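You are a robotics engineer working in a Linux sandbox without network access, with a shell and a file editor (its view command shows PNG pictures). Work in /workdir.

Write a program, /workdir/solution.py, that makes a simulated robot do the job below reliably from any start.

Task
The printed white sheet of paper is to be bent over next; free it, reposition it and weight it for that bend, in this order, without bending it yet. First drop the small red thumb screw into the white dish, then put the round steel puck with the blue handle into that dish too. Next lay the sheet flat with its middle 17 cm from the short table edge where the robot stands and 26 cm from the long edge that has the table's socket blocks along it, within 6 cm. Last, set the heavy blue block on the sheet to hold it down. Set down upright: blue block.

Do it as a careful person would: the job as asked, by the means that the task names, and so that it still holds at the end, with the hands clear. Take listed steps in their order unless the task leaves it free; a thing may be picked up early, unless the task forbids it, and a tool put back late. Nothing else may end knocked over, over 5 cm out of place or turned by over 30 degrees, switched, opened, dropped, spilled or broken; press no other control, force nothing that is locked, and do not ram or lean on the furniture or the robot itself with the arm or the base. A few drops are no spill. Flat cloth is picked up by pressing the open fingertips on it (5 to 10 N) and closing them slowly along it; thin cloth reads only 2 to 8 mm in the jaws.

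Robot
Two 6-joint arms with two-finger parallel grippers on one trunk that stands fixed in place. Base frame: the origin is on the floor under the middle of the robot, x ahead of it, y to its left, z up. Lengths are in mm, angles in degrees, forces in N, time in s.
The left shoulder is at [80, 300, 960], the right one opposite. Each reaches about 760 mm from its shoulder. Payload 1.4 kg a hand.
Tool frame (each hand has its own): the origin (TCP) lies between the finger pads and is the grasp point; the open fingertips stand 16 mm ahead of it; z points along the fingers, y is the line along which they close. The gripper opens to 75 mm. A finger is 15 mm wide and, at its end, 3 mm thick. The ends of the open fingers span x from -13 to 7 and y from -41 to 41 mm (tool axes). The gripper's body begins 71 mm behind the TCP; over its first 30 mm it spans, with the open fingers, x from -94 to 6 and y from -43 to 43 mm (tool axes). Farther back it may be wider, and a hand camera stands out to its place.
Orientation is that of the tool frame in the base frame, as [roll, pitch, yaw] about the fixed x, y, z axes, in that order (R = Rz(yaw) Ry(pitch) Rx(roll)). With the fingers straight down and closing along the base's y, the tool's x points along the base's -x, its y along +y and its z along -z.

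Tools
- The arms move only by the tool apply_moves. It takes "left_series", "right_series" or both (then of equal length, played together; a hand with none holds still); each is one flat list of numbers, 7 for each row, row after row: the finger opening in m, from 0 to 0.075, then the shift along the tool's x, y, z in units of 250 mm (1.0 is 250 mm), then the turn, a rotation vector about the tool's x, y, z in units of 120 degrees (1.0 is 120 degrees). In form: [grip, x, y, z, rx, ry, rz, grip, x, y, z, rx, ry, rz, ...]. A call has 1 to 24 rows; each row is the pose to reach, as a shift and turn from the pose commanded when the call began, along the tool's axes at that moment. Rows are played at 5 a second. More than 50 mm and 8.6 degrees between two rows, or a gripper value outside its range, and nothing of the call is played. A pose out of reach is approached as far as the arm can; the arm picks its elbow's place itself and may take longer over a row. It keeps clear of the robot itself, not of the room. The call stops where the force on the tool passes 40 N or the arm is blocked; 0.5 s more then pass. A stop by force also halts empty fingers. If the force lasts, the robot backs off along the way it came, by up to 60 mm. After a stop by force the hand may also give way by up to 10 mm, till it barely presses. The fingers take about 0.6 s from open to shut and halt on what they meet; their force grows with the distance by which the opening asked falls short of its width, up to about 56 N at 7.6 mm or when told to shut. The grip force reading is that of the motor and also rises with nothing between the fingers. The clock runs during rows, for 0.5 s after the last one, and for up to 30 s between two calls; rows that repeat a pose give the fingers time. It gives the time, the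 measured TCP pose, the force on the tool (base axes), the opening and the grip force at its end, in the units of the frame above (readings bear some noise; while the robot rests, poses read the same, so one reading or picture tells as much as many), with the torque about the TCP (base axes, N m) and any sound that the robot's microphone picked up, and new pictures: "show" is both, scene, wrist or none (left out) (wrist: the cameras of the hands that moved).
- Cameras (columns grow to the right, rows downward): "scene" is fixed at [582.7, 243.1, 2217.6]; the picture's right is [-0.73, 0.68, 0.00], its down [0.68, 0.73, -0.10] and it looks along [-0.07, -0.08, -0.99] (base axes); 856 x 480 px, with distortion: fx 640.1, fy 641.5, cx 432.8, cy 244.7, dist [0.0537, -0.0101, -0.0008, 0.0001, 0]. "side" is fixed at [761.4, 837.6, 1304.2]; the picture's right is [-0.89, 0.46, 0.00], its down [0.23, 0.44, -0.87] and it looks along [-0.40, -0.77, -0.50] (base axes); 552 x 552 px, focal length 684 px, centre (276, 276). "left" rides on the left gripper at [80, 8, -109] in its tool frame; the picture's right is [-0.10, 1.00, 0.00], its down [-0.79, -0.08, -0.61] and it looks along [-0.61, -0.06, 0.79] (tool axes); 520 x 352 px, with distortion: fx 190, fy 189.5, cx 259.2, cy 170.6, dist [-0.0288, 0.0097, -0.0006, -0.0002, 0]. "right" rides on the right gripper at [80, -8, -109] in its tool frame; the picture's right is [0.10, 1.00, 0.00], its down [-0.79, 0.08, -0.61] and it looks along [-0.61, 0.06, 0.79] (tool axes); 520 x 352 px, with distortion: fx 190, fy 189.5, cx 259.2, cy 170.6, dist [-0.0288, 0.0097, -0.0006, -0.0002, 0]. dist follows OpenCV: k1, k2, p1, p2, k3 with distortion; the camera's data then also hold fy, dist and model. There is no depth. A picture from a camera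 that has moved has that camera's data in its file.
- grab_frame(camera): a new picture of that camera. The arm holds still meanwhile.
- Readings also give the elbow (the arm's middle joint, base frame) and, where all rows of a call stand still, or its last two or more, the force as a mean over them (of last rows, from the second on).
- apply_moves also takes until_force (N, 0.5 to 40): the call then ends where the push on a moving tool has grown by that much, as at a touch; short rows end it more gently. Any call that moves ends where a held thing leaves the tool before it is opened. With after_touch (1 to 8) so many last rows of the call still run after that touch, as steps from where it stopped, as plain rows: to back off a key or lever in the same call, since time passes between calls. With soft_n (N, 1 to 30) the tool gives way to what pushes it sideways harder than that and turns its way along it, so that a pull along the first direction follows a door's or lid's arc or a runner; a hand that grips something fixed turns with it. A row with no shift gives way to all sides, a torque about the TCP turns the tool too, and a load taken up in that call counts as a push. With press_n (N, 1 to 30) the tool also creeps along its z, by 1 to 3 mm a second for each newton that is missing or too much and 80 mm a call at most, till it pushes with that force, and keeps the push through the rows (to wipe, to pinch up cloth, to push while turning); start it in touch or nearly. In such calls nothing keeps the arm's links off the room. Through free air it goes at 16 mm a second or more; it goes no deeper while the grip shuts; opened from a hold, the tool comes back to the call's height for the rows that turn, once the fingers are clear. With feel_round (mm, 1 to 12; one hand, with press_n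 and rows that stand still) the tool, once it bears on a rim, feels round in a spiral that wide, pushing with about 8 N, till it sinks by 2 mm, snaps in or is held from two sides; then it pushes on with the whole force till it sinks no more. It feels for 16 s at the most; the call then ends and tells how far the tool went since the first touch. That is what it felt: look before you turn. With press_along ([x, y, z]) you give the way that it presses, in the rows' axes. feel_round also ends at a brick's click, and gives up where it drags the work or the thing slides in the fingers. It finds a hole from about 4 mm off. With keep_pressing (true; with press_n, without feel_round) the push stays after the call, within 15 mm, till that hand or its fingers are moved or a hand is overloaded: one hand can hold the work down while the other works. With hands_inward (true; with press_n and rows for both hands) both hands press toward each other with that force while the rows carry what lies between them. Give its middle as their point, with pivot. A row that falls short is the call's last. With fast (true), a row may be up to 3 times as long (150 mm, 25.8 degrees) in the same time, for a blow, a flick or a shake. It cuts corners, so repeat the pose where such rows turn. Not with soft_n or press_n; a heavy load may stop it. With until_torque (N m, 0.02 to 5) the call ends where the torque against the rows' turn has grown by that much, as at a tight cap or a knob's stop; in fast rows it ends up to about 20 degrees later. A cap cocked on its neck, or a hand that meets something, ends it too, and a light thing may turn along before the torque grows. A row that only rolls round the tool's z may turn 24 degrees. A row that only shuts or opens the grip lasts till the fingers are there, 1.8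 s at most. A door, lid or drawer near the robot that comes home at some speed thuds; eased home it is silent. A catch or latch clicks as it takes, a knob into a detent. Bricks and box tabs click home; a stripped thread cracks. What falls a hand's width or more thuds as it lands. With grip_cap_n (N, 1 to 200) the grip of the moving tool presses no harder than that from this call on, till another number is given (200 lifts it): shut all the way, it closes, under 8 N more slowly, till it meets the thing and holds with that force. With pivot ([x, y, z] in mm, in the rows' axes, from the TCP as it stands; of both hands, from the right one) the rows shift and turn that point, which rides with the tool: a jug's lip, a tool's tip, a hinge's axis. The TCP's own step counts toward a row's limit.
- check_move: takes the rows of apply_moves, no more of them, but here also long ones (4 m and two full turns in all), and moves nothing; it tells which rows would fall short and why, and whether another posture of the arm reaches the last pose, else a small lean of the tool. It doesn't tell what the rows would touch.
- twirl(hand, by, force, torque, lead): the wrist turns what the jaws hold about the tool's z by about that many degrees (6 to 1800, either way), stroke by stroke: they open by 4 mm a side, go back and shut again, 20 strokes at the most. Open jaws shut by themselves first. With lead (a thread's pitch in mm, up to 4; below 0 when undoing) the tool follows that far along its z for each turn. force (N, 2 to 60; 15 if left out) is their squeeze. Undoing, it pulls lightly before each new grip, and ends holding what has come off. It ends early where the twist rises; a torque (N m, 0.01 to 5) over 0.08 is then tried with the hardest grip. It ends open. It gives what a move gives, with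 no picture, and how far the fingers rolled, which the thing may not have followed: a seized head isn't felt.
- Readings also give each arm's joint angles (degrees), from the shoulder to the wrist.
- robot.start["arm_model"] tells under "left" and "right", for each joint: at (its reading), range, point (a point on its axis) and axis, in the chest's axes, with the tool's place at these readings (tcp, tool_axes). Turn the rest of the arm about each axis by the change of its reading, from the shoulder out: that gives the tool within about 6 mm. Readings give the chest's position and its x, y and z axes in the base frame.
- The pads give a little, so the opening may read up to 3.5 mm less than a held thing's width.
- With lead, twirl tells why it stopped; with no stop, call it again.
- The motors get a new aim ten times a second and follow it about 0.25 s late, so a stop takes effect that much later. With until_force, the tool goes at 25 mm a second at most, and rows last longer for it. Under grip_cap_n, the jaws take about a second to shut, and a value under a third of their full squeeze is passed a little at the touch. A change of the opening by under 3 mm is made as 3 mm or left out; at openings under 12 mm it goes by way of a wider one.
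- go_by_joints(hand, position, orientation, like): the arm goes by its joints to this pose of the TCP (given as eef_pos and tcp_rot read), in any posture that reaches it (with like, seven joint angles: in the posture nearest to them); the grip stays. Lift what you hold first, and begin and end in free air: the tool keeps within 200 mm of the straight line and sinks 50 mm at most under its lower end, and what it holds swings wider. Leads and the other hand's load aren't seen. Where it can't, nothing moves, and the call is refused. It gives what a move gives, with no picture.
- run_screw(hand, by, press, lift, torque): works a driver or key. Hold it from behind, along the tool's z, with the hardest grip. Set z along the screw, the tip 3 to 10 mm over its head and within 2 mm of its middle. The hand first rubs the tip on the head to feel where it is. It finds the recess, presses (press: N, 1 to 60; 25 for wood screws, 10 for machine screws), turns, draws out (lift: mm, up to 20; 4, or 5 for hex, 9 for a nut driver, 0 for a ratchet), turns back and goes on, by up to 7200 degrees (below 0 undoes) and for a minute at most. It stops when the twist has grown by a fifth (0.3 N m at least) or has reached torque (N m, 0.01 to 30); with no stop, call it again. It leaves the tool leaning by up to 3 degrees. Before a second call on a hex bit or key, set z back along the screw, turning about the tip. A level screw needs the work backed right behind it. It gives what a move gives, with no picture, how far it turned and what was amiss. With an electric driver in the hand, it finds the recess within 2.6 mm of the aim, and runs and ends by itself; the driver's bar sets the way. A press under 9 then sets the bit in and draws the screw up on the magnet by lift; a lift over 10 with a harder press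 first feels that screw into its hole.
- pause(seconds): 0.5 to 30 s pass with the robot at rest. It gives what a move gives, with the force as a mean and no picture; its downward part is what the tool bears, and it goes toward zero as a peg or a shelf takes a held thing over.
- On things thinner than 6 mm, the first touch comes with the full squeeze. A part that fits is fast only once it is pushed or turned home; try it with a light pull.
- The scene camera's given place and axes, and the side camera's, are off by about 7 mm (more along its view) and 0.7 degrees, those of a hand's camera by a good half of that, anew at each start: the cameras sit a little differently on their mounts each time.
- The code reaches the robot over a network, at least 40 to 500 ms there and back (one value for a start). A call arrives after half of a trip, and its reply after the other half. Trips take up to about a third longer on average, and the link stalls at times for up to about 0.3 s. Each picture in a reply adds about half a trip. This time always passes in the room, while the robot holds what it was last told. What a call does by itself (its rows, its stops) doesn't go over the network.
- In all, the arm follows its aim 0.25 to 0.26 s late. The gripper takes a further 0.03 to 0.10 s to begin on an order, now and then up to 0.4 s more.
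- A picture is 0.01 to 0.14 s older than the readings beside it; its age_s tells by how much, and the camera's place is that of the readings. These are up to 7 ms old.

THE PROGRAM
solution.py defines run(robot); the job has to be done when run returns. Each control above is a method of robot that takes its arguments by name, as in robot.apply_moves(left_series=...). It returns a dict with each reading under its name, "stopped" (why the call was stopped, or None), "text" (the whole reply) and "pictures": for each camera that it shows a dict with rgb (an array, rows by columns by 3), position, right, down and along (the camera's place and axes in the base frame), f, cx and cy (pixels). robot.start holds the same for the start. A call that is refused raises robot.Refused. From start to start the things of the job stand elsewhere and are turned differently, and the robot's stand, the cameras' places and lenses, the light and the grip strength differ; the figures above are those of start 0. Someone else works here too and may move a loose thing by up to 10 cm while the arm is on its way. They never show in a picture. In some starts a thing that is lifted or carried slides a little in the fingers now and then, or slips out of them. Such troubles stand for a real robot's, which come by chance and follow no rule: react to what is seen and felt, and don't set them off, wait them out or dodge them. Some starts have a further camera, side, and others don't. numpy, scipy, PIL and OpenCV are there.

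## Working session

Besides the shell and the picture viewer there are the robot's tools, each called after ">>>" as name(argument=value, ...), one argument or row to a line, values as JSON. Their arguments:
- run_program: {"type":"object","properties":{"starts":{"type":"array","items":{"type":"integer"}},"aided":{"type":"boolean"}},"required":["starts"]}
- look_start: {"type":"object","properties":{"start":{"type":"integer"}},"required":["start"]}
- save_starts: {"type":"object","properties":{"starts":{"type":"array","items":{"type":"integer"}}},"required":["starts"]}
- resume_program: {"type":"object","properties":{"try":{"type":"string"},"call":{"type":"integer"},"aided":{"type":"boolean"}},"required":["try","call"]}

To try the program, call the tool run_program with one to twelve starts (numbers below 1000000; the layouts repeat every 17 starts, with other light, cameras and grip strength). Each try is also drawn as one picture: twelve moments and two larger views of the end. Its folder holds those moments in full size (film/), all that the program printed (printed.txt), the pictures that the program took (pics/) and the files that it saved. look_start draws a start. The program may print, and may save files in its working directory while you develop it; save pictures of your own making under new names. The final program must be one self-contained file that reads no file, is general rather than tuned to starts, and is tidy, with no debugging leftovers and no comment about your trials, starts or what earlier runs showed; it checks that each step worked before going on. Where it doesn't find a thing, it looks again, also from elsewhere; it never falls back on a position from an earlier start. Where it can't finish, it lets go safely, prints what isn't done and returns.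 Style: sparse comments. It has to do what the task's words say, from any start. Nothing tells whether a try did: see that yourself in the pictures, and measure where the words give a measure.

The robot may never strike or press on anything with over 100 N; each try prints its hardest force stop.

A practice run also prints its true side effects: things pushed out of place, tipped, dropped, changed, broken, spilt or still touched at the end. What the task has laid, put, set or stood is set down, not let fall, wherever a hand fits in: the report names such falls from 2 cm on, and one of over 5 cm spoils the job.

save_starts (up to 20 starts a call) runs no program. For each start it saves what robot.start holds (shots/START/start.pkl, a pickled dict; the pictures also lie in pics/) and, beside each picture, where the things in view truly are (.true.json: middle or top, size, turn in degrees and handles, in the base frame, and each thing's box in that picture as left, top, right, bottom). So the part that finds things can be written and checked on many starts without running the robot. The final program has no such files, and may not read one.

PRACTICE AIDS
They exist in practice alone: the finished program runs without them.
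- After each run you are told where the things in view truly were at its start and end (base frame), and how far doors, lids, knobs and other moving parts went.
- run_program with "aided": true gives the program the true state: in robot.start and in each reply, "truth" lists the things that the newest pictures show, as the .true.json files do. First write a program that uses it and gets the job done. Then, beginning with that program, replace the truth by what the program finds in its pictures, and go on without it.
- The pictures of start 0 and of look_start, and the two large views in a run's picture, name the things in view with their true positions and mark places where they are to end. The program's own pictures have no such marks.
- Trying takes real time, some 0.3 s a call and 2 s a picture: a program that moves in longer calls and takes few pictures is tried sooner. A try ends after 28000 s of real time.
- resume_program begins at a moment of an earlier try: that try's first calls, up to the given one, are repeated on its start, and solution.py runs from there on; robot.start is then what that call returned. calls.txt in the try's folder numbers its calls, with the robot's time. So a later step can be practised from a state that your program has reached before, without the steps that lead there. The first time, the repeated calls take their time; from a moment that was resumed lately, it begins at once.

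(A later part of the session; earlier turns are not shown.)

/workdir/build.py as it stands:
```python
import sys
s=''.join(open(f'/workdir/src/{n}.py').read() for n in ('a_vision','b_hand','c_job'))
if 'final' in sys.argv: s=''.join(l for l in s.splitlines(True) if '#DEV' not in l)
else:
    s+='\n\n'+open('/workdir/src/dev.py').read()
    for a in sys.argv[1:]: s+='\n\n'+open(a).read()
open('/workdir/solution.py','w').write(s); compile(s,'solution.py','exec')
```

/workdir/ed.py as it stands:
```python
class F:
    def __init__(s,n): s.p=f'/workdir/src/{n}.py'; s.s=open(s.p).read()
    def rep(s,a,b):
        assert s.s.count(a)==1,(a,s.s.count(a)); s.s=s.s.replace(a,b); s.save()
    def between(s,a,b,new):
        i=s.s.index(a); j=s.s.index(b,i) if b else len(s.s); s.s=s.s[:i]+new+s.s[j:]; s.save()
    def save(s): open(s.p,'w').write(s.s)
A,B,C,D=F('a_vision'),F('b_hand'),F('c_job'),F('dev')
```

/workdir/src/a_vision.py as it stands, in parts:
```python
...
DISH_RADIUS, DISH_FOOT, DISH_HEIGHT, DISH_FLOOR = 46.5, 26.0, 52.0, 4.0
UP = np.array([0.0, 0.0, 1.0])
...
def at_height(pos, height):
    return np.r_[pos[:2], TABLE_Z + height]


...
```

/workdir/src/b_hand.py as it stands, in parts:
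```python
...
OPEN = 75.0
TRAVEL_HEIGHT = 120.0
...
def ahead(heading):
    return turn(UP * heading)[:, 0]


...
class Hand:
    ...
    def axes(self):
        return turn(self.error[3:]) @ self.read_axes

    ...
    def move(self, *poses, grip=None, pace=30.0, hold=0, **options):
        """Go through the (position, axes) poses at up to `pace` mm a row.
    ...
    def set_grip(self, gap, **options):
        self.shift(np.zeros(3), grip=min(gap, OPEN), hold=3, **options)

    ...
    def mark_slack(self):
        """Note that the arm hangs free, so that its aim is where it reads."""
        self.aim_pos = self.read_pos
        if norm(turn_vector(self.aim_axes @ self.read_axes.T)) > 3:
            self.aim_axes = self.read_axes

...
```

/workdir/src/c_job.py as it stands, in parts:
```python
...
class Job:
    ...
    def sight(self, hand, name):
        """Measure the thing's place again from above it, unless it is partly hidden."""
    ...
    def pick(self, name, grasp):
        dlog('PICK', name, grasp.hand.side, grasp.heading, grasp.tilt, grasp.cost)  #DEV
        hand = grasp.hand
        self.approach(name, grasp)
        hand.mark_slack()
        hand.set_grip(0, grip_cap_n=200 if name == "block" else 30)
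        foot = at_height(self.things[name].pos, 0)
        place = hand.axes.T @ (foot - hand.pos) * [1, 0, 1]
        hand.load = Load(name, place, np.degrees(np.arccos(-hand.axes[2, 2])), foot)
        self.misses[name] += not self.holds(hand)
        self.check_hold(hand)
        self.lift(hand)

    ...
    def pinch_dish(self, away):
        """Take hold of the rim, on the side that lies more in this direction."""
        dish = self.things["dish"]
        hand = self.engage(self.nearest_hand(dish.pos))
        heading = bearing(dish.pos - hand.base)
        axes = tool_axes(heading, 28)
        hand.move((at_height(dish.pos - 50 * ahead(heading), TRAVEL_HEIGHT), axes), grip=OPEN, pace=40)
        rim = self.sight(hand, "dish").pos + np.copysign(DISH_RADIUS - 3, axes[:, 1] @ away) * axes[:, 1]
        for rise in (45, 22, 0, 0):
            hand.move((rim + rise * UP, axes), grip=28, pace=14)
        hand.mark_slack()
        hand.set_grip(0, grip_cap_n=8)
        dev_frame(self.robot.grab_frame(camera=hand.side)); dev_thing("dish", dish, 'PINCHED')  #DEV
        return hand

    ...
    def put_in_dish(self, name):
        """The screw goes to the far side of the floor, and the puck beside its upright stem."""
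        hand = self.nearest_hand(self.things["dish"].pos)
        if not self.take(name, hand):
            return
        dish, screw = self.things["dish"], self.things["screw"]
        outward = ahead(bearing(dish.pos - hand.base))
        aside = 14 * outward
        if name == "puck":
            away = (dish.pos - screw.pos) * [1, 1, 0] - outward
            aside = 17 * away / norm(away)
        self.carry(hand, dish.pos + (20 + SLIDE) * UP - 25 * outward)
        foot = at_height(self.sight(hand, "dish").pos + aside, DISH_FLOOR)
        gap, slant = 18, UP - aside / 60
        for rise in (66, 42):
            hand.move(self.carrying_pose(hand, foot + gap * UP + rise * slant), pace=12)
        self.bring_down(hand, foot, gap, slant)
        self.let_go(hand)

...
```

>>> run_program(
  starts=[1,3,4,7,8,14,16,21,24],
  aided=true,
)

```text
start 1: the program ran to its end; ended at 150 s after 86 calls; force stops 0; side effects: none; picture: runs/024_start1/film.png
truly, at the start (base frame, mm): thumb screw middle [489.0, 77.0, 814.0], turned 8.0 degrees; porcelain dish middle [430.0, 302.0, 826.0], turned -140.0 degrees; polishing puck middle [567.0, 132.0, 825.0], turned -113.0 degrees; data sheet middle [550.0, 0.0, 800.0], its own corners [[478.0, -167.0, 800.0], [684.0, -123.0, 800.0], [622.0, 167.0, 801.0], [416.0, 123.0, 800.0]], 100% lying open; riser block middle [557.0, 285.0, 827.0], turned 169.0 degrees
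truly, at the end (base frame, mm): thumb screw middle [452.0, 305.0, 818.0], turned 53.0 degrees; porcelain dish middle [435.0, 302.0, 826.0], turned -133.0 degrees; polishing puck middle [422.0, 299.0, 834.0], turned -96.0 degrees; data sheet middle [550.0, 0.0, 800.0], its own corners [[479.0, -168.0, 800.0], [684.0, -124.0, 800.0], [622.0, 167.0, 800.0], [416.0, 123.0, 800.0]], 100% lying open; riser block middle [557.0, 285.0, 827.0], turned 169.0 degrees
truly, parts that move: first detector console power switch turns from -7 (shut) to 7 (open) degrees: -7 at the start, -7 to -7 on the way, -7 at the end; first detector console store button slides from 0 (shut) to 3 (open) mm: -0 at the start, -0 to -0 on the way, -0 at the end; first detector console clear button slides from 0 (shut) to 3 (open) mm: -0 at the start, -0 to -0 on the way, -0 at the end; first detector console lamp knob turns from 0 (shut) to 220 (open) degrees: 0 at the start, 0 to 0 on the way, 0 at the end
MODE ('screw', 'dish')
Trouble: the screw is not in the fingers
Not done: lay the sheet in its place; set the block upright on the sheet

start 3: the program ran to its end; ended at 181 s after 120 calls; force stops 0; side effects: none; picture: runs/024_start3/film.png
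truly, at the start (base frame, mm): thumb screw middle [527.0, 130.0, 814.0], turned -163.0 degrees; porcelain dish middle [425.0, 219.0, 826.0], turned -86.0 degrees; polishing puck middle [492.0, -61.0, 825.0], turned 49.0 degrees; data sheet middle [550.0, 0.0, 800.0], its own corners [[478.0, -167.0, 800.0], [684.0, -123.0, 800.0], [622.0, 167.0, 801.0], [416.0, 123.0, 800.0]], 100% lying open; riser block middle [581.0, 303.0, 827.0], turned 166.0 degrees
truly, at the end (base frame, mm): thumb screw middle [445.0, 217.0, 818.0], turned -155.0 degrees; porcelain dish middle [428.0, 218.0, 826.0], turned -84.0 degrees; polishing puck middle [415.0, 220.0, 834.0], turned 76.0 degrees; data sheet middle [552.0, -2.0, 800.0], its own corners [[480.0, -169.0, 800.0], [686.0, -125.0, 800.0], [624.0, 166.0, 800.0], [418.0, 122.0, 800.0]], 100% lying open; riser block middle [581.0, 303.0, 827.0], turned 166.0 degrees
truly, parts that move: first detector console power switch turns from -7 (shut) to 7 (open) degrees: -7 at the start, -7 to -7 on the way, -7 at the end; first detector console store button slides from 0 (shut) to 3 (open) mm: -0 at the start, -0 to -0 on the way, -0 at the end; first detector console lamp knob turns from 0 (shut) to 220 (open) degrees: 0 at the start, 0 to 0 on the way, 0 at the end; first detector console bias knob turns from 0 (shut) to 165 (open) degrees: 0 at the start, 0 to 0 on the way, 0 at the end
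MODE ('screw', 'puck')
Not done: lay the sheet in its place; set the block upright on the sheet

start 4: the program ran to its end; ended at 189 s after 119 calls; force stops 0; side effects: dye dish was pushed out of place; picture: runs/024_start4/film.png
truly, at the start (base frame, mm): thumb screw middle [476.0, -46.0, 814.0], turned 128.0 degrees; porcelain dish middle [463.0, 220.0, 826.0], turned -177.0 degrees; polishing puck middle [534.0, 51.0, 825.0], turned 4.0 degrees; data sheet middle [550.0, -50.0, 800.0], its own corners [[478.0, -217.0, 800.0], [684.0, -173.0, 800.0], [622.0, 117.0, 801.0], [416.0, 73.0, 800.0]], 100% lying open; riser block middle [636.0, 267.0, 827.0], turned 124.0 degrees
truly, at the end (base frame, mm): thumb screw middle [515.0, 73.0, 818.0], turned 167.0 degrees; porcelain dish middle [499.0, 71.0, 826.0], turned -167.0 degrees; polishing puck middle [486.0, 69.0, 836.0], turned 41.0 degrees; data sheet middle [562.0, -237.0, 800.0], its own corners [[500.0, -408.0, 800.0], [703.0, -352.0, 800.0], [624.0, -66.0, 800.0], [421.0, -121.0, 800.0]], 100% lying open; riser block middle [636.0, 267.0, 827.0], turned 124.0 degrees
truly, parts that move: first detector console store button slides from 0 (shut) to 3 (open) mm: -0 at the start, -0 to -0 on the way, -0 at the end; first detector console power switch turns from -7 (shut) to 7 (open) degrees: -7 at the start, -7 to -7 on the way, -7 at the end; first detector console clear button slides from 0 (shut) to 3 (open) mm: -0 at the start, -0 to -0 on the way, -0 at the end; first detector console lamp knob turns from 0 (shut) to 220 (open) degrees: 0 at the start, 0 to 0 on the way, 0 at the end; first detector console bias knob turns from 0 (shut) to 165 (open) degrees: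 0 at the start, 0 to 0 on the way, 0 at the end; first detector console sensor knob turns from 0 (shut) to 165 (open) degrees: 0 at the start, 0 to 0 on the way, 0 at the end
MODE ('sheet', 'dish')
Not done: set the block upright on the sheet

start 7: the program ran to its end; ended at 181 s after 115 calls; force stops 0; side effects: none; picture: runs/024_start7/film.png
truly, at the start (base frame, mm): thumb screw middle [509.0, -15.0, 814.0], turned 173.0 degrees; porcelain dish middle [487.0, 299.0, 826.0], turned -64.0 degrees; polishing puck middle [481.0, -97.0, 825.0], turned 92.0 degrees; data sheet middle [550.0, -50.0, 800.0], its own corners [[478.0, -217.0, 800.0], [684.0, -173.0, 800.0], [622.0, 117.0, 800.0], [416.0, 73.0, 800.0]], 100% lying open; riser block middle [668.0, 151.0, 827.0], turned -97.0 degrees
truly, at the end (base frame, mm): thumb screw middle [548.0, 302.0, 818.0], turned 157.0 degrees; porcelain dish middle [532.0, 299.0, 826.0], turned -56.0 degrees; polishing puck middle [518.0, 300.0, 834.0], turned 133.0 degrees; data sheet middle [550.0, -50.0, 800.0], its own corners [[478.0, -217.0, 800.0], [684.0, -174.0, 800.0], [622.0, 117.0, 800.0], [417.0, 73.0, 800.0]], 100% lying open; riser block middle [668.0, 151.0, 827.0], turned -97.0 degrees
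truly, parts that move: first detector console power switch turns from -7 (shut) to 7 (open) degrees: -7 at the start, -7 to -7 on the way, -7 at the end; first detector console store button slides from 0 (shut) to 3 (open) mm: -0 at the start, -0 to -0 on the way, -0 at the end; first detector console lamp knob turns from 0 (shut) to 220 (open) degrees: 0 at the start, 0 to 0 on the way, 0 at the end
MODE ('screw', 'dish')
Not done: lay the sheet in its place; set the block upright on the sheet

start 8: the program ran to its end; ended at 182 s after 117 calls; force stops 0; side effects: none; picture: runs/024_start8/film.png
truly, at the start (base frame, mm): thumb screw middle [523.0, -36.0, 814.0], turned 7.0 degrees; porcelain dish middle [457.0, 314.0, 826.0], turned -59.0 degrees; polishing puck middle [646.0, 76.0, 825.0], turned -61.0 degrees; data sheet middle [550.0, 0.0, 800.0], its own corners [[478.0, -167.0, 800.0], [684.0, -123.0, 800.0], [622.0, 167.0, 800.0], [416.0, 123.0, 800.0]], 100% lying open; riser block middle [619.0, 357.0, 827.0], turned -151.0 degrees
truly, at the end (base frame, mm): thumb screw middle [496.0, 318.0, 818.0], turned 57.0 degrees; porcelain dish middle [481.0, 312.0, 826.0], turned -44.0 degrees; polishing puck middle [468.0, 306.0, 834.0], turned -43.0 degrees; data sheet middle [550.0, -1.0, 800.0], its own corners [[479.0, -168.0, 800.0], [684.0, -124.0, 800.0], [621.0, 167.0, 800.0], [416.0, 122.0, 800.0]], 100% lying open; riser block middle [619.0, 357.0, 827.0], turned -151.0 degrees
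truly, parts that move: first detector console store button slides from 0 (shut) to 3 (open) mm: -0 at the start, -0 to -0 on the way, -0 at the end; first detector console power switch turns from -7 (shut) to 7 (open) degrees: -7 at the start, -7 to -7 on the way, -7 at the end; first detector console clear button slides from 0 (shut) to 3 (open) mm: -0 at the start, -0 to -0 on the way, -0 at the end; first detector console bias knob turns from 0 (shut) to 165 (open) degrees: 0 at the start, 0 to 0 on the way, 0 at the end; first detector console lamp knob turns from 0 (shut) to 220 (open) degrees: 0 at the start, 0 to 0 on the way, 0 at the end; first detector console sensor knob turns from 0 (shut) to 165 (open) degrees: 0 at the start, 0 to 0 on the way, 0 at the end
MODE ('puck', 'dish')
Not done: lay the sheet in its place; set the block upright on the sheet

start 14: the program ran to its end; ended at 159 s after 104 calls; force stops 0; side effects: none; picture: runs/024_start14/film.png
truly, at the start (base frame, mm): thumb screw middle [523.0, 104.0, 814.0], turned -172.0 degrees; porcelain dish middle [451.0, 286.0, 826.0], turned 173.0 degrees; polishing puck middle [596.0, 18.0, 825.0], turned 40.0 degrees; data sheet middle [550.0, 0.0, 800.0], its own corners [[478.0, -167.0, 800.0], [684.0, -123.0, 800.0], [622.0, 167.0, 800.0], [416.0, 123.0, 800.0]], 100% lying open; riser block middle [552.0, 341.0, 827.0], turned -104.0 degrees
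truly, at the end (base frame, mm): thumb screw middle [542.0, 238.0, 818.0], turned 168.0 degrees; porcelain dish middle [525.0, 238.0, 826.0], turned 174.0 degrees; polishing puck middle [511.0, 239.0, 834.0], turned 62.0 degrees; data sheet middle [552.0, -1.0, 800.0], its own corners [[482.0, -169.0, 800.0], [687.0, -123.0, 800.0], [622.0, 166.0, 800.0], [417.0, 121.0, 800.0]], 100% lying open; riser block middle [552.0, 341.0, 827.0], turned -104.0 degrees
truly, parts that move: first detector console power switch turns from -7 (shut) to 7 (open) degrees: -7 at the start, -7 to -7 on the way, -7 at the end; first detector console store button slides from 0 (shut) to 3 (open) mm: -0 at the start, -0 to -0 on the way, -0 at the end; first detector console lamp knob turns from 0 (shut) to 220 (open) degrees: 0 at the start, 0 to 0 on the way, 0 at the end; first detector console bias knob turns from 0 (shut) to 165 (open) degrees: 0 at the start, 0 to 0 on the way, 0 at the end; first detector console sensor knob turns from 0 (shut) to 165 (open) degrees: 0 at the start, 0 to 0 on the way, 0 at the end
MODE ('screw', 'dish')
Not done: lay the sheet in its place; set the block upright on the sheet

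start 16: the program ran to its end; ended at 280 s after 174 calls; force stops 0; side effects: none; picture: runs/024_start16/film.png
truly, at the start (base frame, mm): thumb screw middle [542.0, 95.0, 814.0], turned 149.0 degrees; porcelain dish middle [522.0, 242.0, 826.0], turned -171.0 degrees; polishing puck middle [661.0, 3.0, 825.0], turned 99.0 degrees; data sheet middle [550.0, 0.0, 800.0], its own corners [[478.0, -167.0, 800.0], [684.0, -123.0, 800.0], [622.0, 167.0, 801.0], [416.0, 123.0, 800.0]], 100% lying open; riser block middle [670.0, 297.0, 827.0], turned 91.0 degrees
truly, at the end (base frame, mm): thumb screw middle [545.0, 241.0, 818.0], turned 151.0 degrees; porcelain dish middle [528.0, 243.0, 826.0], turned -157.0 degrees; polishing puck middle [515.0, 245.0, 836.0], turned 128.0 degrees; data sheet middle [551.0, -1.0, 800.0], its own corners [[479.0, -168.0, 800.0], [685.0, -124.0, 800.0], [622.0, 167.0, 800.0], [417.0, 122.0, 800.0]], 100% lying open; riser block middle [670.0, 297.0, 827.0], turned 91.0 degrees
truly, parts that move: first detector console power switch turns from -7 (shut) to 7 (open) degrees: -7 at the start, -7 to -7 on the way, -7 at the end; first detector console store button slides from 0 (shut) to 3 (open) mm: -0 at the start, -0 to -0 on the way, -0 at the end; first detector console lamp knob turns from 0 (shut) to 220 (open) degrees: 0 at the start, 0 to 0 on the way, 0 at the end; first detector console clear button slides from 0 (shut) to 3 (open) mm: -0 at the start, -0 to -0 on the way, -0 at the end; first detector console bias knob turns from 0 (shut) to 165 (open) degrees: 0 at the start, 0 to 0 on the way, 0 at the end; first detector console sensor knob turns from 0 (shut) to 165 (open) degrees: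 0 at the start, 0 to 0 on the way, 0 at the end
MODE ('screw', 'dish')
Not done: lay the sheet in its place; set the block upright on the sheet

start 21: the program ran to its end; ended at 256 s after 145 calls; force stops 0; side effects: none; picture: runs/024_start21/film.png
truly, at the start (base frame, mm): thumb screw middle [476.0, -46.0, 814.0], turned 128.0 degrees; porcelain dish middle [463.0, 220.0, 826.0], turned -177.0 degrees; polishing puck middle [534.0, 51.0, 825.0], turned 4.0 degrees; data sheet middle [550.0, -50.0, 800.0], its own corners [[478.0, -217.0, 800.0], [684.0, -173.0, 800.0], [622.0, 117.0, 801.0], [416.0, 73.0, 800.0]], 100% lying open; riser block middle [636.0, 267.0, 827.0], turned 124.0 degrees
truly, at the end (base frame, mm): thumb screw middle [476.0, 218.0, 818.0], turned 164.0 degrees; porcelain dish middle [460.0, 219.0, 826.0], turned -165.0 degrees; polishing puck middle [446.0, 220.0, 834.0], turned 9.0 degrees; data sheet middle [553.0, -48.0, 800.0], its own corners [[477.0, -214.0, 800.0], [684.0, -175.0, 800.0], [628.0, 117.0, 800.0], [422.0, 78.0, 800.0]], 100% lying open; riser block middle [636.0, 267.0, 827.0], turned 124.0 degrees
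truly, parts that move: first detector console store button slides from 0 (shut) to 3 (open) mm: -0 at the start, -0 to -0 on the way, -0 at the end; first detector console power switch turns from -7 (shut) to 7 (open) degrees: -7 at the start, -7 to -7 on the way, -7 at the end; first detector console clear button slides from 0 (shut) to 3 (open) mm: -0 at the start, -0 to -0 on the way, -0 at the end; first detector console lamp knob turns from 0 (shut) to 220 (open) degrees: 0 at the start, 0 to 0 on the way, 0 at the end
MODE ('puck', 'dish')
Not done: lay the sheet in its place; set the block upright on the sheet

start 24: the program ran to its end; ended at 178 s after 115 calls; force stops 0; side effects: none; picture: runs/024_start24/film.png
truly, at the start (base frame, mm): thumb screw middle [509.0, -15.0, 814.0], turned 173.0 degrees; porcelain dish middle [487.0, 299.0, 826.0], turned -64.0 degrees; polishing puck middle [481.0, -97.0, 825.0], turned 92.0 degrees; data sheet middle [550.0, -50.0, 800.0], its own corners [[478.0, -217.0, 800.0], [684.0, -173.0, 800.0], [622.0, 117.0, 800.0], [416.0, 73.0, 800.0]], 100% lying open; riser block middle [668.0, 151.0, 827.0], turned -97.0 degrees
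truly, at the end (base frame, mm): thumb screw middle [511.0, 296.0, 818.0], turned -145.0 degrees; porcelain dish middle [495.0, 294.0, 826.0], turned -55.0 degrees; polishing puck middle [481.0, 294.0, 835.0], turned -176.0 degrees; data sheet middle [550.0, -50.0, 800.0], its own corners [[478.0, -217.0, 800.0], [684.0, -173.0, 800.0], [622.0, 117.0, 800.0], [416.0, 73.0, 800.0]], 100% lying open; riser block middle [668.0, 151.0, 827.0], turned -97.0 degrees
truly, parts that move: first detector console power switch turns from -7 (shut) to 7 (open) degrees: -7 at the start, -7 to -7 on the way, -7 at the end; first detector console store button slides from 0 (shut) to 3 (open) mm: -0 at the start, -0 to -0 on the way, -0 at the end; first detector console clear button slides from 0 (shut) to 3 (open) mm: -0 at the start, -0 to -0 on the way, -0 at the end; first detector console lamp knob turns from 0 (shut) to 220 (open) degrees: 0 at the start, 0 to 0 on the way, 0 at the end
MODE ('puck', 'dish')
Not done: lay the sheet in its place; set the block upright on the sheet
```

```bash
cd /workdir && for r in 1 3 4 7 8 14 16 21 24; do echo == $r; grep  "dish \[\|PICK\|TROUBLE\|INJ\|room\|ROOM" runs/024_start$r/log.txt | sed 's/^ *\[[^]]*\] //; s/ z \[800. 852.\] tilt 0//; s/ 851.\]/]/; s/\(\.[0-9]\)[0-9]*/\1/g' | cut -c1-70 | tr '\n' '|' ; echo; done
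```

```text
== 1
dish [428.9 301.7] err [-1.1 -0.3]|PICK screw left -27.4 24 0.3|TROUBLE the screw is not in the fingers|dish [428.9 301.7] err [-1.1 -0.3]|   room 32 32|PICK screw left -27.6 24 0.3|dish [429.7 303.9] err [-0.3 1.9]|dish [434.6 301.3] err [-0.4 -0.7]|   room 54 54|PICK puck left -18.2 24 0.3|dish [434.6 304.4] err [-0.4 2.4]|dish [434.1 300.9] err [-0.9 -1.1]|
== 3
dish [423.9 218.7] err [-1.1 -0.3]|PICK screw right 42.6 44 7.8|INJECTED screw|dish [423.9 218.7] err [-1.1 -0.3]|   room -5 -4|MAKE ROOM screw puck|PICK puck left -39.8 26 6.1|dish [423.9 218.7] err [-1.1 -0.3]|   room 23 33|PICK screw left -40.2 36 3.3|dish [426.2 220.6] err [1.2 1.6]|dish [427.4 218.7] err [-1.6 0.7]|   room 85 85|PICK puck left -36.5 24 0.3|dish [428.2 220.] err [-0.8 2.]|dish [426.4 219.7] err [-1.6 1.7]|
== 4
dish [463.2 220.6] err [0.2 0.6]|   room 46 46|PICK screw left -39.5 26 0.3|dish [463.6 221.4] err [0.6 1.4]|dish [463.4 220.6] err [0.4 0.6]|   room 48 48|PICK puck left -27.4 26 0.3|dish [462.6 222.1] err [-0.4 2.1]|dish [463.4 220.3] err [0.4 0.3]|dish [464.4 222.2] err [1.4 2.2]|   PINCHED dish [463.4 220.3] err [-5.6 3.3] z [799. 856.] tilt 2|INJECTED dish|dish [492.3 74.2] err [-0.7 1.2] z [800. 853.] tilt 0|dish [493.5 74.7] err [0.5 1.7] z [800. 853.] tilt 0|   PINCHED dish [492.3 74.2] err [-5.7 5.2] z [798. 857.] tilt 3|dish [499.2 71.9] err [0.2 0.9]|
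== 7
dish [486.8 298.2] err [-0.2 -0.8]|PICK screw left -35.0 24 0.3|dish [488.1 300.3] err [1.1 1.3]|   PINCHED dish [486.8 298.2] err [-7.2 -1.8] z [799. 855.] tilt 2|INJECTED screw|dish [518.1 274.3] err [0.1 -0.7]|   room -6 1|MAKE ROOM screw dish|dish [520.1 275.] err [2.1 -0.]|   PINCHED dish [518.1 274.3] err [0.1 1.3] z [800. 853.] tilt 0|dish [527.1 298.4] err [0.1 -0.6]|   room 16 16|PICK screw left 39.0 40 15.0|dish [529. 300.3] err [2. 1.3]|dish [531.8 298.7] err [-0.2 -0.3]|   room 223 205|PICK puck left -43.3 28 1.3|dish [532.1 300.6] err [0.1 1.6]|dish [531.6 298.4] err [-0.4 -0.6]|
== 8
dish [456.7 312.5] err [-0.3 -1.5]|   room 109 82|PICK screw left -36.0 28 0.8|dish [457.2 313.7] err [0.2 -0.3]|dish [457. 312.6] err [-0. -1.4]|PICK puck left -20.9 42 5.1|dish [458.5 314.] err [1.5 -0.]|   PINCHED dish [457. 312.6] err [-7. -1.4] z [798. 857.] tilt 3|INJECTED puck|dish [472.2 287.1] err [0.2 -0.9]|   room -2 1|MAKE ROOM puck dish|dish [474. 287.8] err [2. -0.2]|   PINCHED dish [472.2 287.1] err [-6.8 3.1] z [798. 857.] tilt 3|dish [480.7 310.1] err [-0.3 -1.9]|   room 14 14|PICK puck left -11.5 18 11.7|dish [480.4 312.2] err [-0.6 0.2]|dish [480. 309.4] err [-1. -2.6]|
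== 14
dish [449.8 285.] err [-1.2 -1.]|PICK screw left -23.0 24 0.3|dish [463.1 277.9] err [-26.9 17.9]|   PINCHED dish [449.8 285.] err [-70.2 46.]|INJECTED screw|dish [519.8 237.9] err [-1.2 -1.1]|   room 19 19|PICK screw left 16.1 34 6.7|dish [521.5 238.9] err [0.5 -0.1]|dish [522.3 237.8] err [-0.7 -1.2]|   room 92 92|PICK puck left -27.7 34 2.8|dish [522.5 239.6] err [-0.5 0.6]|dish [524.2 237.7] err [-0.8 -0.3]|
== 16
dish [522. 242.2] err [0. 0.2]|PICK screw left -22.9 24 0.3|dish [524. 243.4] err [2. 1.4]|   PINCHED dish [522. 242.2] err [-7. 3.2] z [798. 857.] tilt 3|INJECTED screw|dish [517.8 217.3] err [-0.2 0.3]|   room -10 -4|MAKE ROOM screw dish|dish [519.7 218.6] err [1.7 1.6]|   PINCHED dish [517.8 217.3] err [-3.2 4.3] z [798. 858.] tilt 4|dish [524.8 243.1] err [-0.2 0.1]|   room 6 16|PICK screw right 64.9 50 22.5|dish [524.8 243.1] err [-0.2 0.1]|   room 98 98|PICK screw left -35.3 24 0.3|dish [525.3 244.1] err [0.3 1.1]|dish [527.3 243.1] err [-0.7 0.1]|   room 89 89|PICK puck left -26.2 54 21.1|dish [527.3 243.1] err [-0.7 0.1]|   room 141 141|PICK puck left -36.4 24 0.3|dish [527.5 244.7] err [-0.5 1.7]|dish [527.8 243.] err [-0.2 -0.]|
== 21
dish [462.6 219.8] err [-0.4 -0.2]|   room 45 45|PICK screw left -39.7 26 0.3|dish [463. 220.3] err [0. 0.3]|dish [462.5 219.8] err [-0.5 -0.2]|PICK puck left -27.7 26 0.3|dish [464.3 220.9] err [1.3 0.9]|   PINCHED dish [462.5 219.8] err [-7.5 2.8] z [799. 856.] tilt 2|INJECTED puck|dish [448.4 194.1] err [-0.6 0.1]|   room -7 -1|MAKE ROOM puck dish|dish [448.9 195.] err [-0.1 1.]|   PINCHED dish [448.4 194.1] err [-3.6 2.1] z [800. 853.] tilt 0|dish [460.5 219.7] err [-0.5 -0.3]|   room 9 18|PICK puck right 59.1 30 3.6|dish [460.5 219.6] err [-0.5 -0.4]|   room 91 91|PICK puck left -35.2 24 0.3|dish [460.3 221.2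] err [-0.7 1.2]|dish [459. 218.3] err [-1. -0.7]|
== 24
dish [485.8 299.3] err [-1.2 0.3]|   room 31 31|PICK screw left -35.0 24 0.3|dish [486.5 300.9] err [-0.5 1.9]|dish [485.9 299.3] err [-1.1 0.3]|PICK puck left -43.3 28 1.3|dish [487.7 300.6] err [0.7 1.6]|   PINCHED dish [485.9 299.3] err [-6.1 1.3] z [799. 855.] tilt 2|INJECTED puck|dish [492.9 273.7] err [-1.1 0.7]|   room -3 -3|MAKE ROOM puck dish|dish [494.8 273.6] err [0.8 0.6]|   PINCHED dish [492.9 273.7] err [-5.1 3.7] z [798. 857.] tilt 3|dish [494. 293.6] err [-1. 0.6]|   room 10 10|PICK puck left -61.7 26 38.1|dish [493.6 295.5] err [-1.4 2.5]|dish [493.2 293.7] err [-1.8 -0.3]|
```

```bash
cd /workdir && python3 - <<'E'
from ed import *
C.rep('''        foot = at_height(self.sight(hand, "dish").pos + aside, DISH_FLOOR)
        gap, slant = 18, UP - aside / 60
        for rise in (66, 42):
''','''        gap, slant = 18, UP - aside / 60
        for rise in (66, 42):
            foot = at_height(self.sight(hand, "dish").pos + aside, DISH_FLOOR)
''')
C.between('''        hand.move((at_height(dish.pos - 50''','''        hand.mark_slack()
        hand.set_grip(0, grip_cap_n=8)''','''        aside = np.copysign(DISH_RADIUS - 3, axes[:, 1] @ away) * axes[:, 1]
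        hand.move((at_height(dish.pos - 50 * ahead(heading), TRAVEL_HEIGHT), axes), grip=OPEN, pace=40)
        for rise in (55, 25, 0, 0):
            if rise:
                dish = self.sight(hand, "dish")
            hand.move((dish.pos + aside + rise * UP, axes), grip=28, pace=14)
''')
E
python3 build.py; sed -n '/PICK screw/,/TROUBLE/p' runs/024_start1/log.txt | head -30 | cut -c1-170
```

```text
PICK screw left -27.45109364416099 24 0.3
8 l t19 dp [158.4 -455.7 -13.4] pos [439.4 113.1 926.1] lag [3. 6.1 0.1] 0.7 tilt 24.7 Fz -2.1 g 75.0 el 93
9 look p4 (76, 164) OK err [-1.3 2.4 -0.1 -0.5 0.7 3.8] innov [-0.8 1.8 0. 0.6 -0.1 0.5] m 95
   screw [488.7 77.2 805.5] mis 0.3 err [-0.3 0.2] z [800. 828.] tilt 0
   rise 92 miss [-5.7 -10.6 8.1] plan -27 24 0
10 l t22 dp [21.5 -22.9 -47.1] pos [458.9 93.2 879.9] lag [1.5 7.2 0.8] 0.3 tilt 23.7 Fz 0.6 g 46.0 el 90
   p5 steer (81, 96) [-0.1 0.5 -0.8] [0.3 0. 0.3] fill 0.82 vis 1.00
   rise 50 miss [-1.5 -1. 1.1] plan -27 24 0
12 l t24 dp [13.5 -8.2 -28.4] pos [472.4 84.6 850.7] lag [1.1 6.3 0.4] 0.5 tilt 23.7 Fz -0.1 g 46.0 el 89
   p6 steer (88, 109) [-0.4 0.7 -0.9] [0.5 0.2 0.4] fill 0.84 vis 1.00
   rise 22 miss [-0.5 0.1 -0.7] plan -27 24 0
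14 l t26 dp [6.9 -3.5 -14.2] pos [481.9 79.5 837.9] lag [3.6 3.7 2.3] 0.2 tilt 24.4 Fz 0.3 g 46.0 el 87
   p7 steer (100, 120) [-0.4 -0.2 -0.3] [0.3 -0.2 0.5] fill 0.79 vis 1.00
   rise 7 miss [4.1 1.5 0.5] plan -27 24 0
16 l t28 dp [0.6 1.3 -9.1] pos [485.6 78.4 832.3] lag [6.6 1.7 5.6] 0.9 tilt 24.9 Fz 1.8 g 46.0 el 88
   rise 0 miss [4.7 0.4 1.4] plan -27 24 0
17 l t29 dp [-3.1 2. -3.3] pos [482.2 79.4 828.] lag [6.5 0.7 4.6] 1.1 tilt 24.2 Fz 1.8 g 46.0 el 88
   rise 0 miss [-0.1 1. -1.] plan -27 24 0
18 l t33 dp [0. 0. 0.] pos [479.8 80.6 825.6] lag [-2.5 1.3 -2.4] 0.3 tilt 23.4 Fz 0.5 g 0.0 el 88
TROUBLE the screw is not in the fingers
PICK screw left -27.65267451444772 24 0.3
24 l t50 dp [179.9 -457.9 -32.9] pos [462.7 100.7 920.5] lag [3.6 0.1 12.9] 0.9 tilt 24.0 Fz -1.9 g 74.8 el 85
25 look p10 (89, 182) OK err [-1.8 2.8 -0.2 -0.5 0.7 3.8] innov [-1.5 1.3 -0.1 0.4 0. 0.3] m 95
   screw [496.4 71.2 805.5] mis 0.3 err [-0.6 0.2] z [800. 828.] tilt 0
   rise 92 miss [3.6 -11. 3.7] plan -28 24 1
26 l t52 dp [12.2 -18.7 -46.9] pos [473.6 82.4 876.7] lag [3.6 -0.8 16.] 0.4 tilt 23.9 Fz 1.9 g 45.8 el 85
   p11 steer (78, 93) [0.4 0.6 -0.6] [0.1 0.2 0.] fill 0.86 vis 1.00
   rise 50 miss [1.8 -0.4 2.1] plan -28 24 1
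28 l t54 dp [11.5 -6.5 -30.7] pos [483.6 77.2 842.2] lag [1.3 -0.2 12.6] 0.2 tilt 23.7 Fz 0.0 g 45.8 el 85
   p12 steer (90, 116) [-0.9 0.2 -0.7] [0.1 -0.1 0.2] fill 0.84 vis 1.00
```

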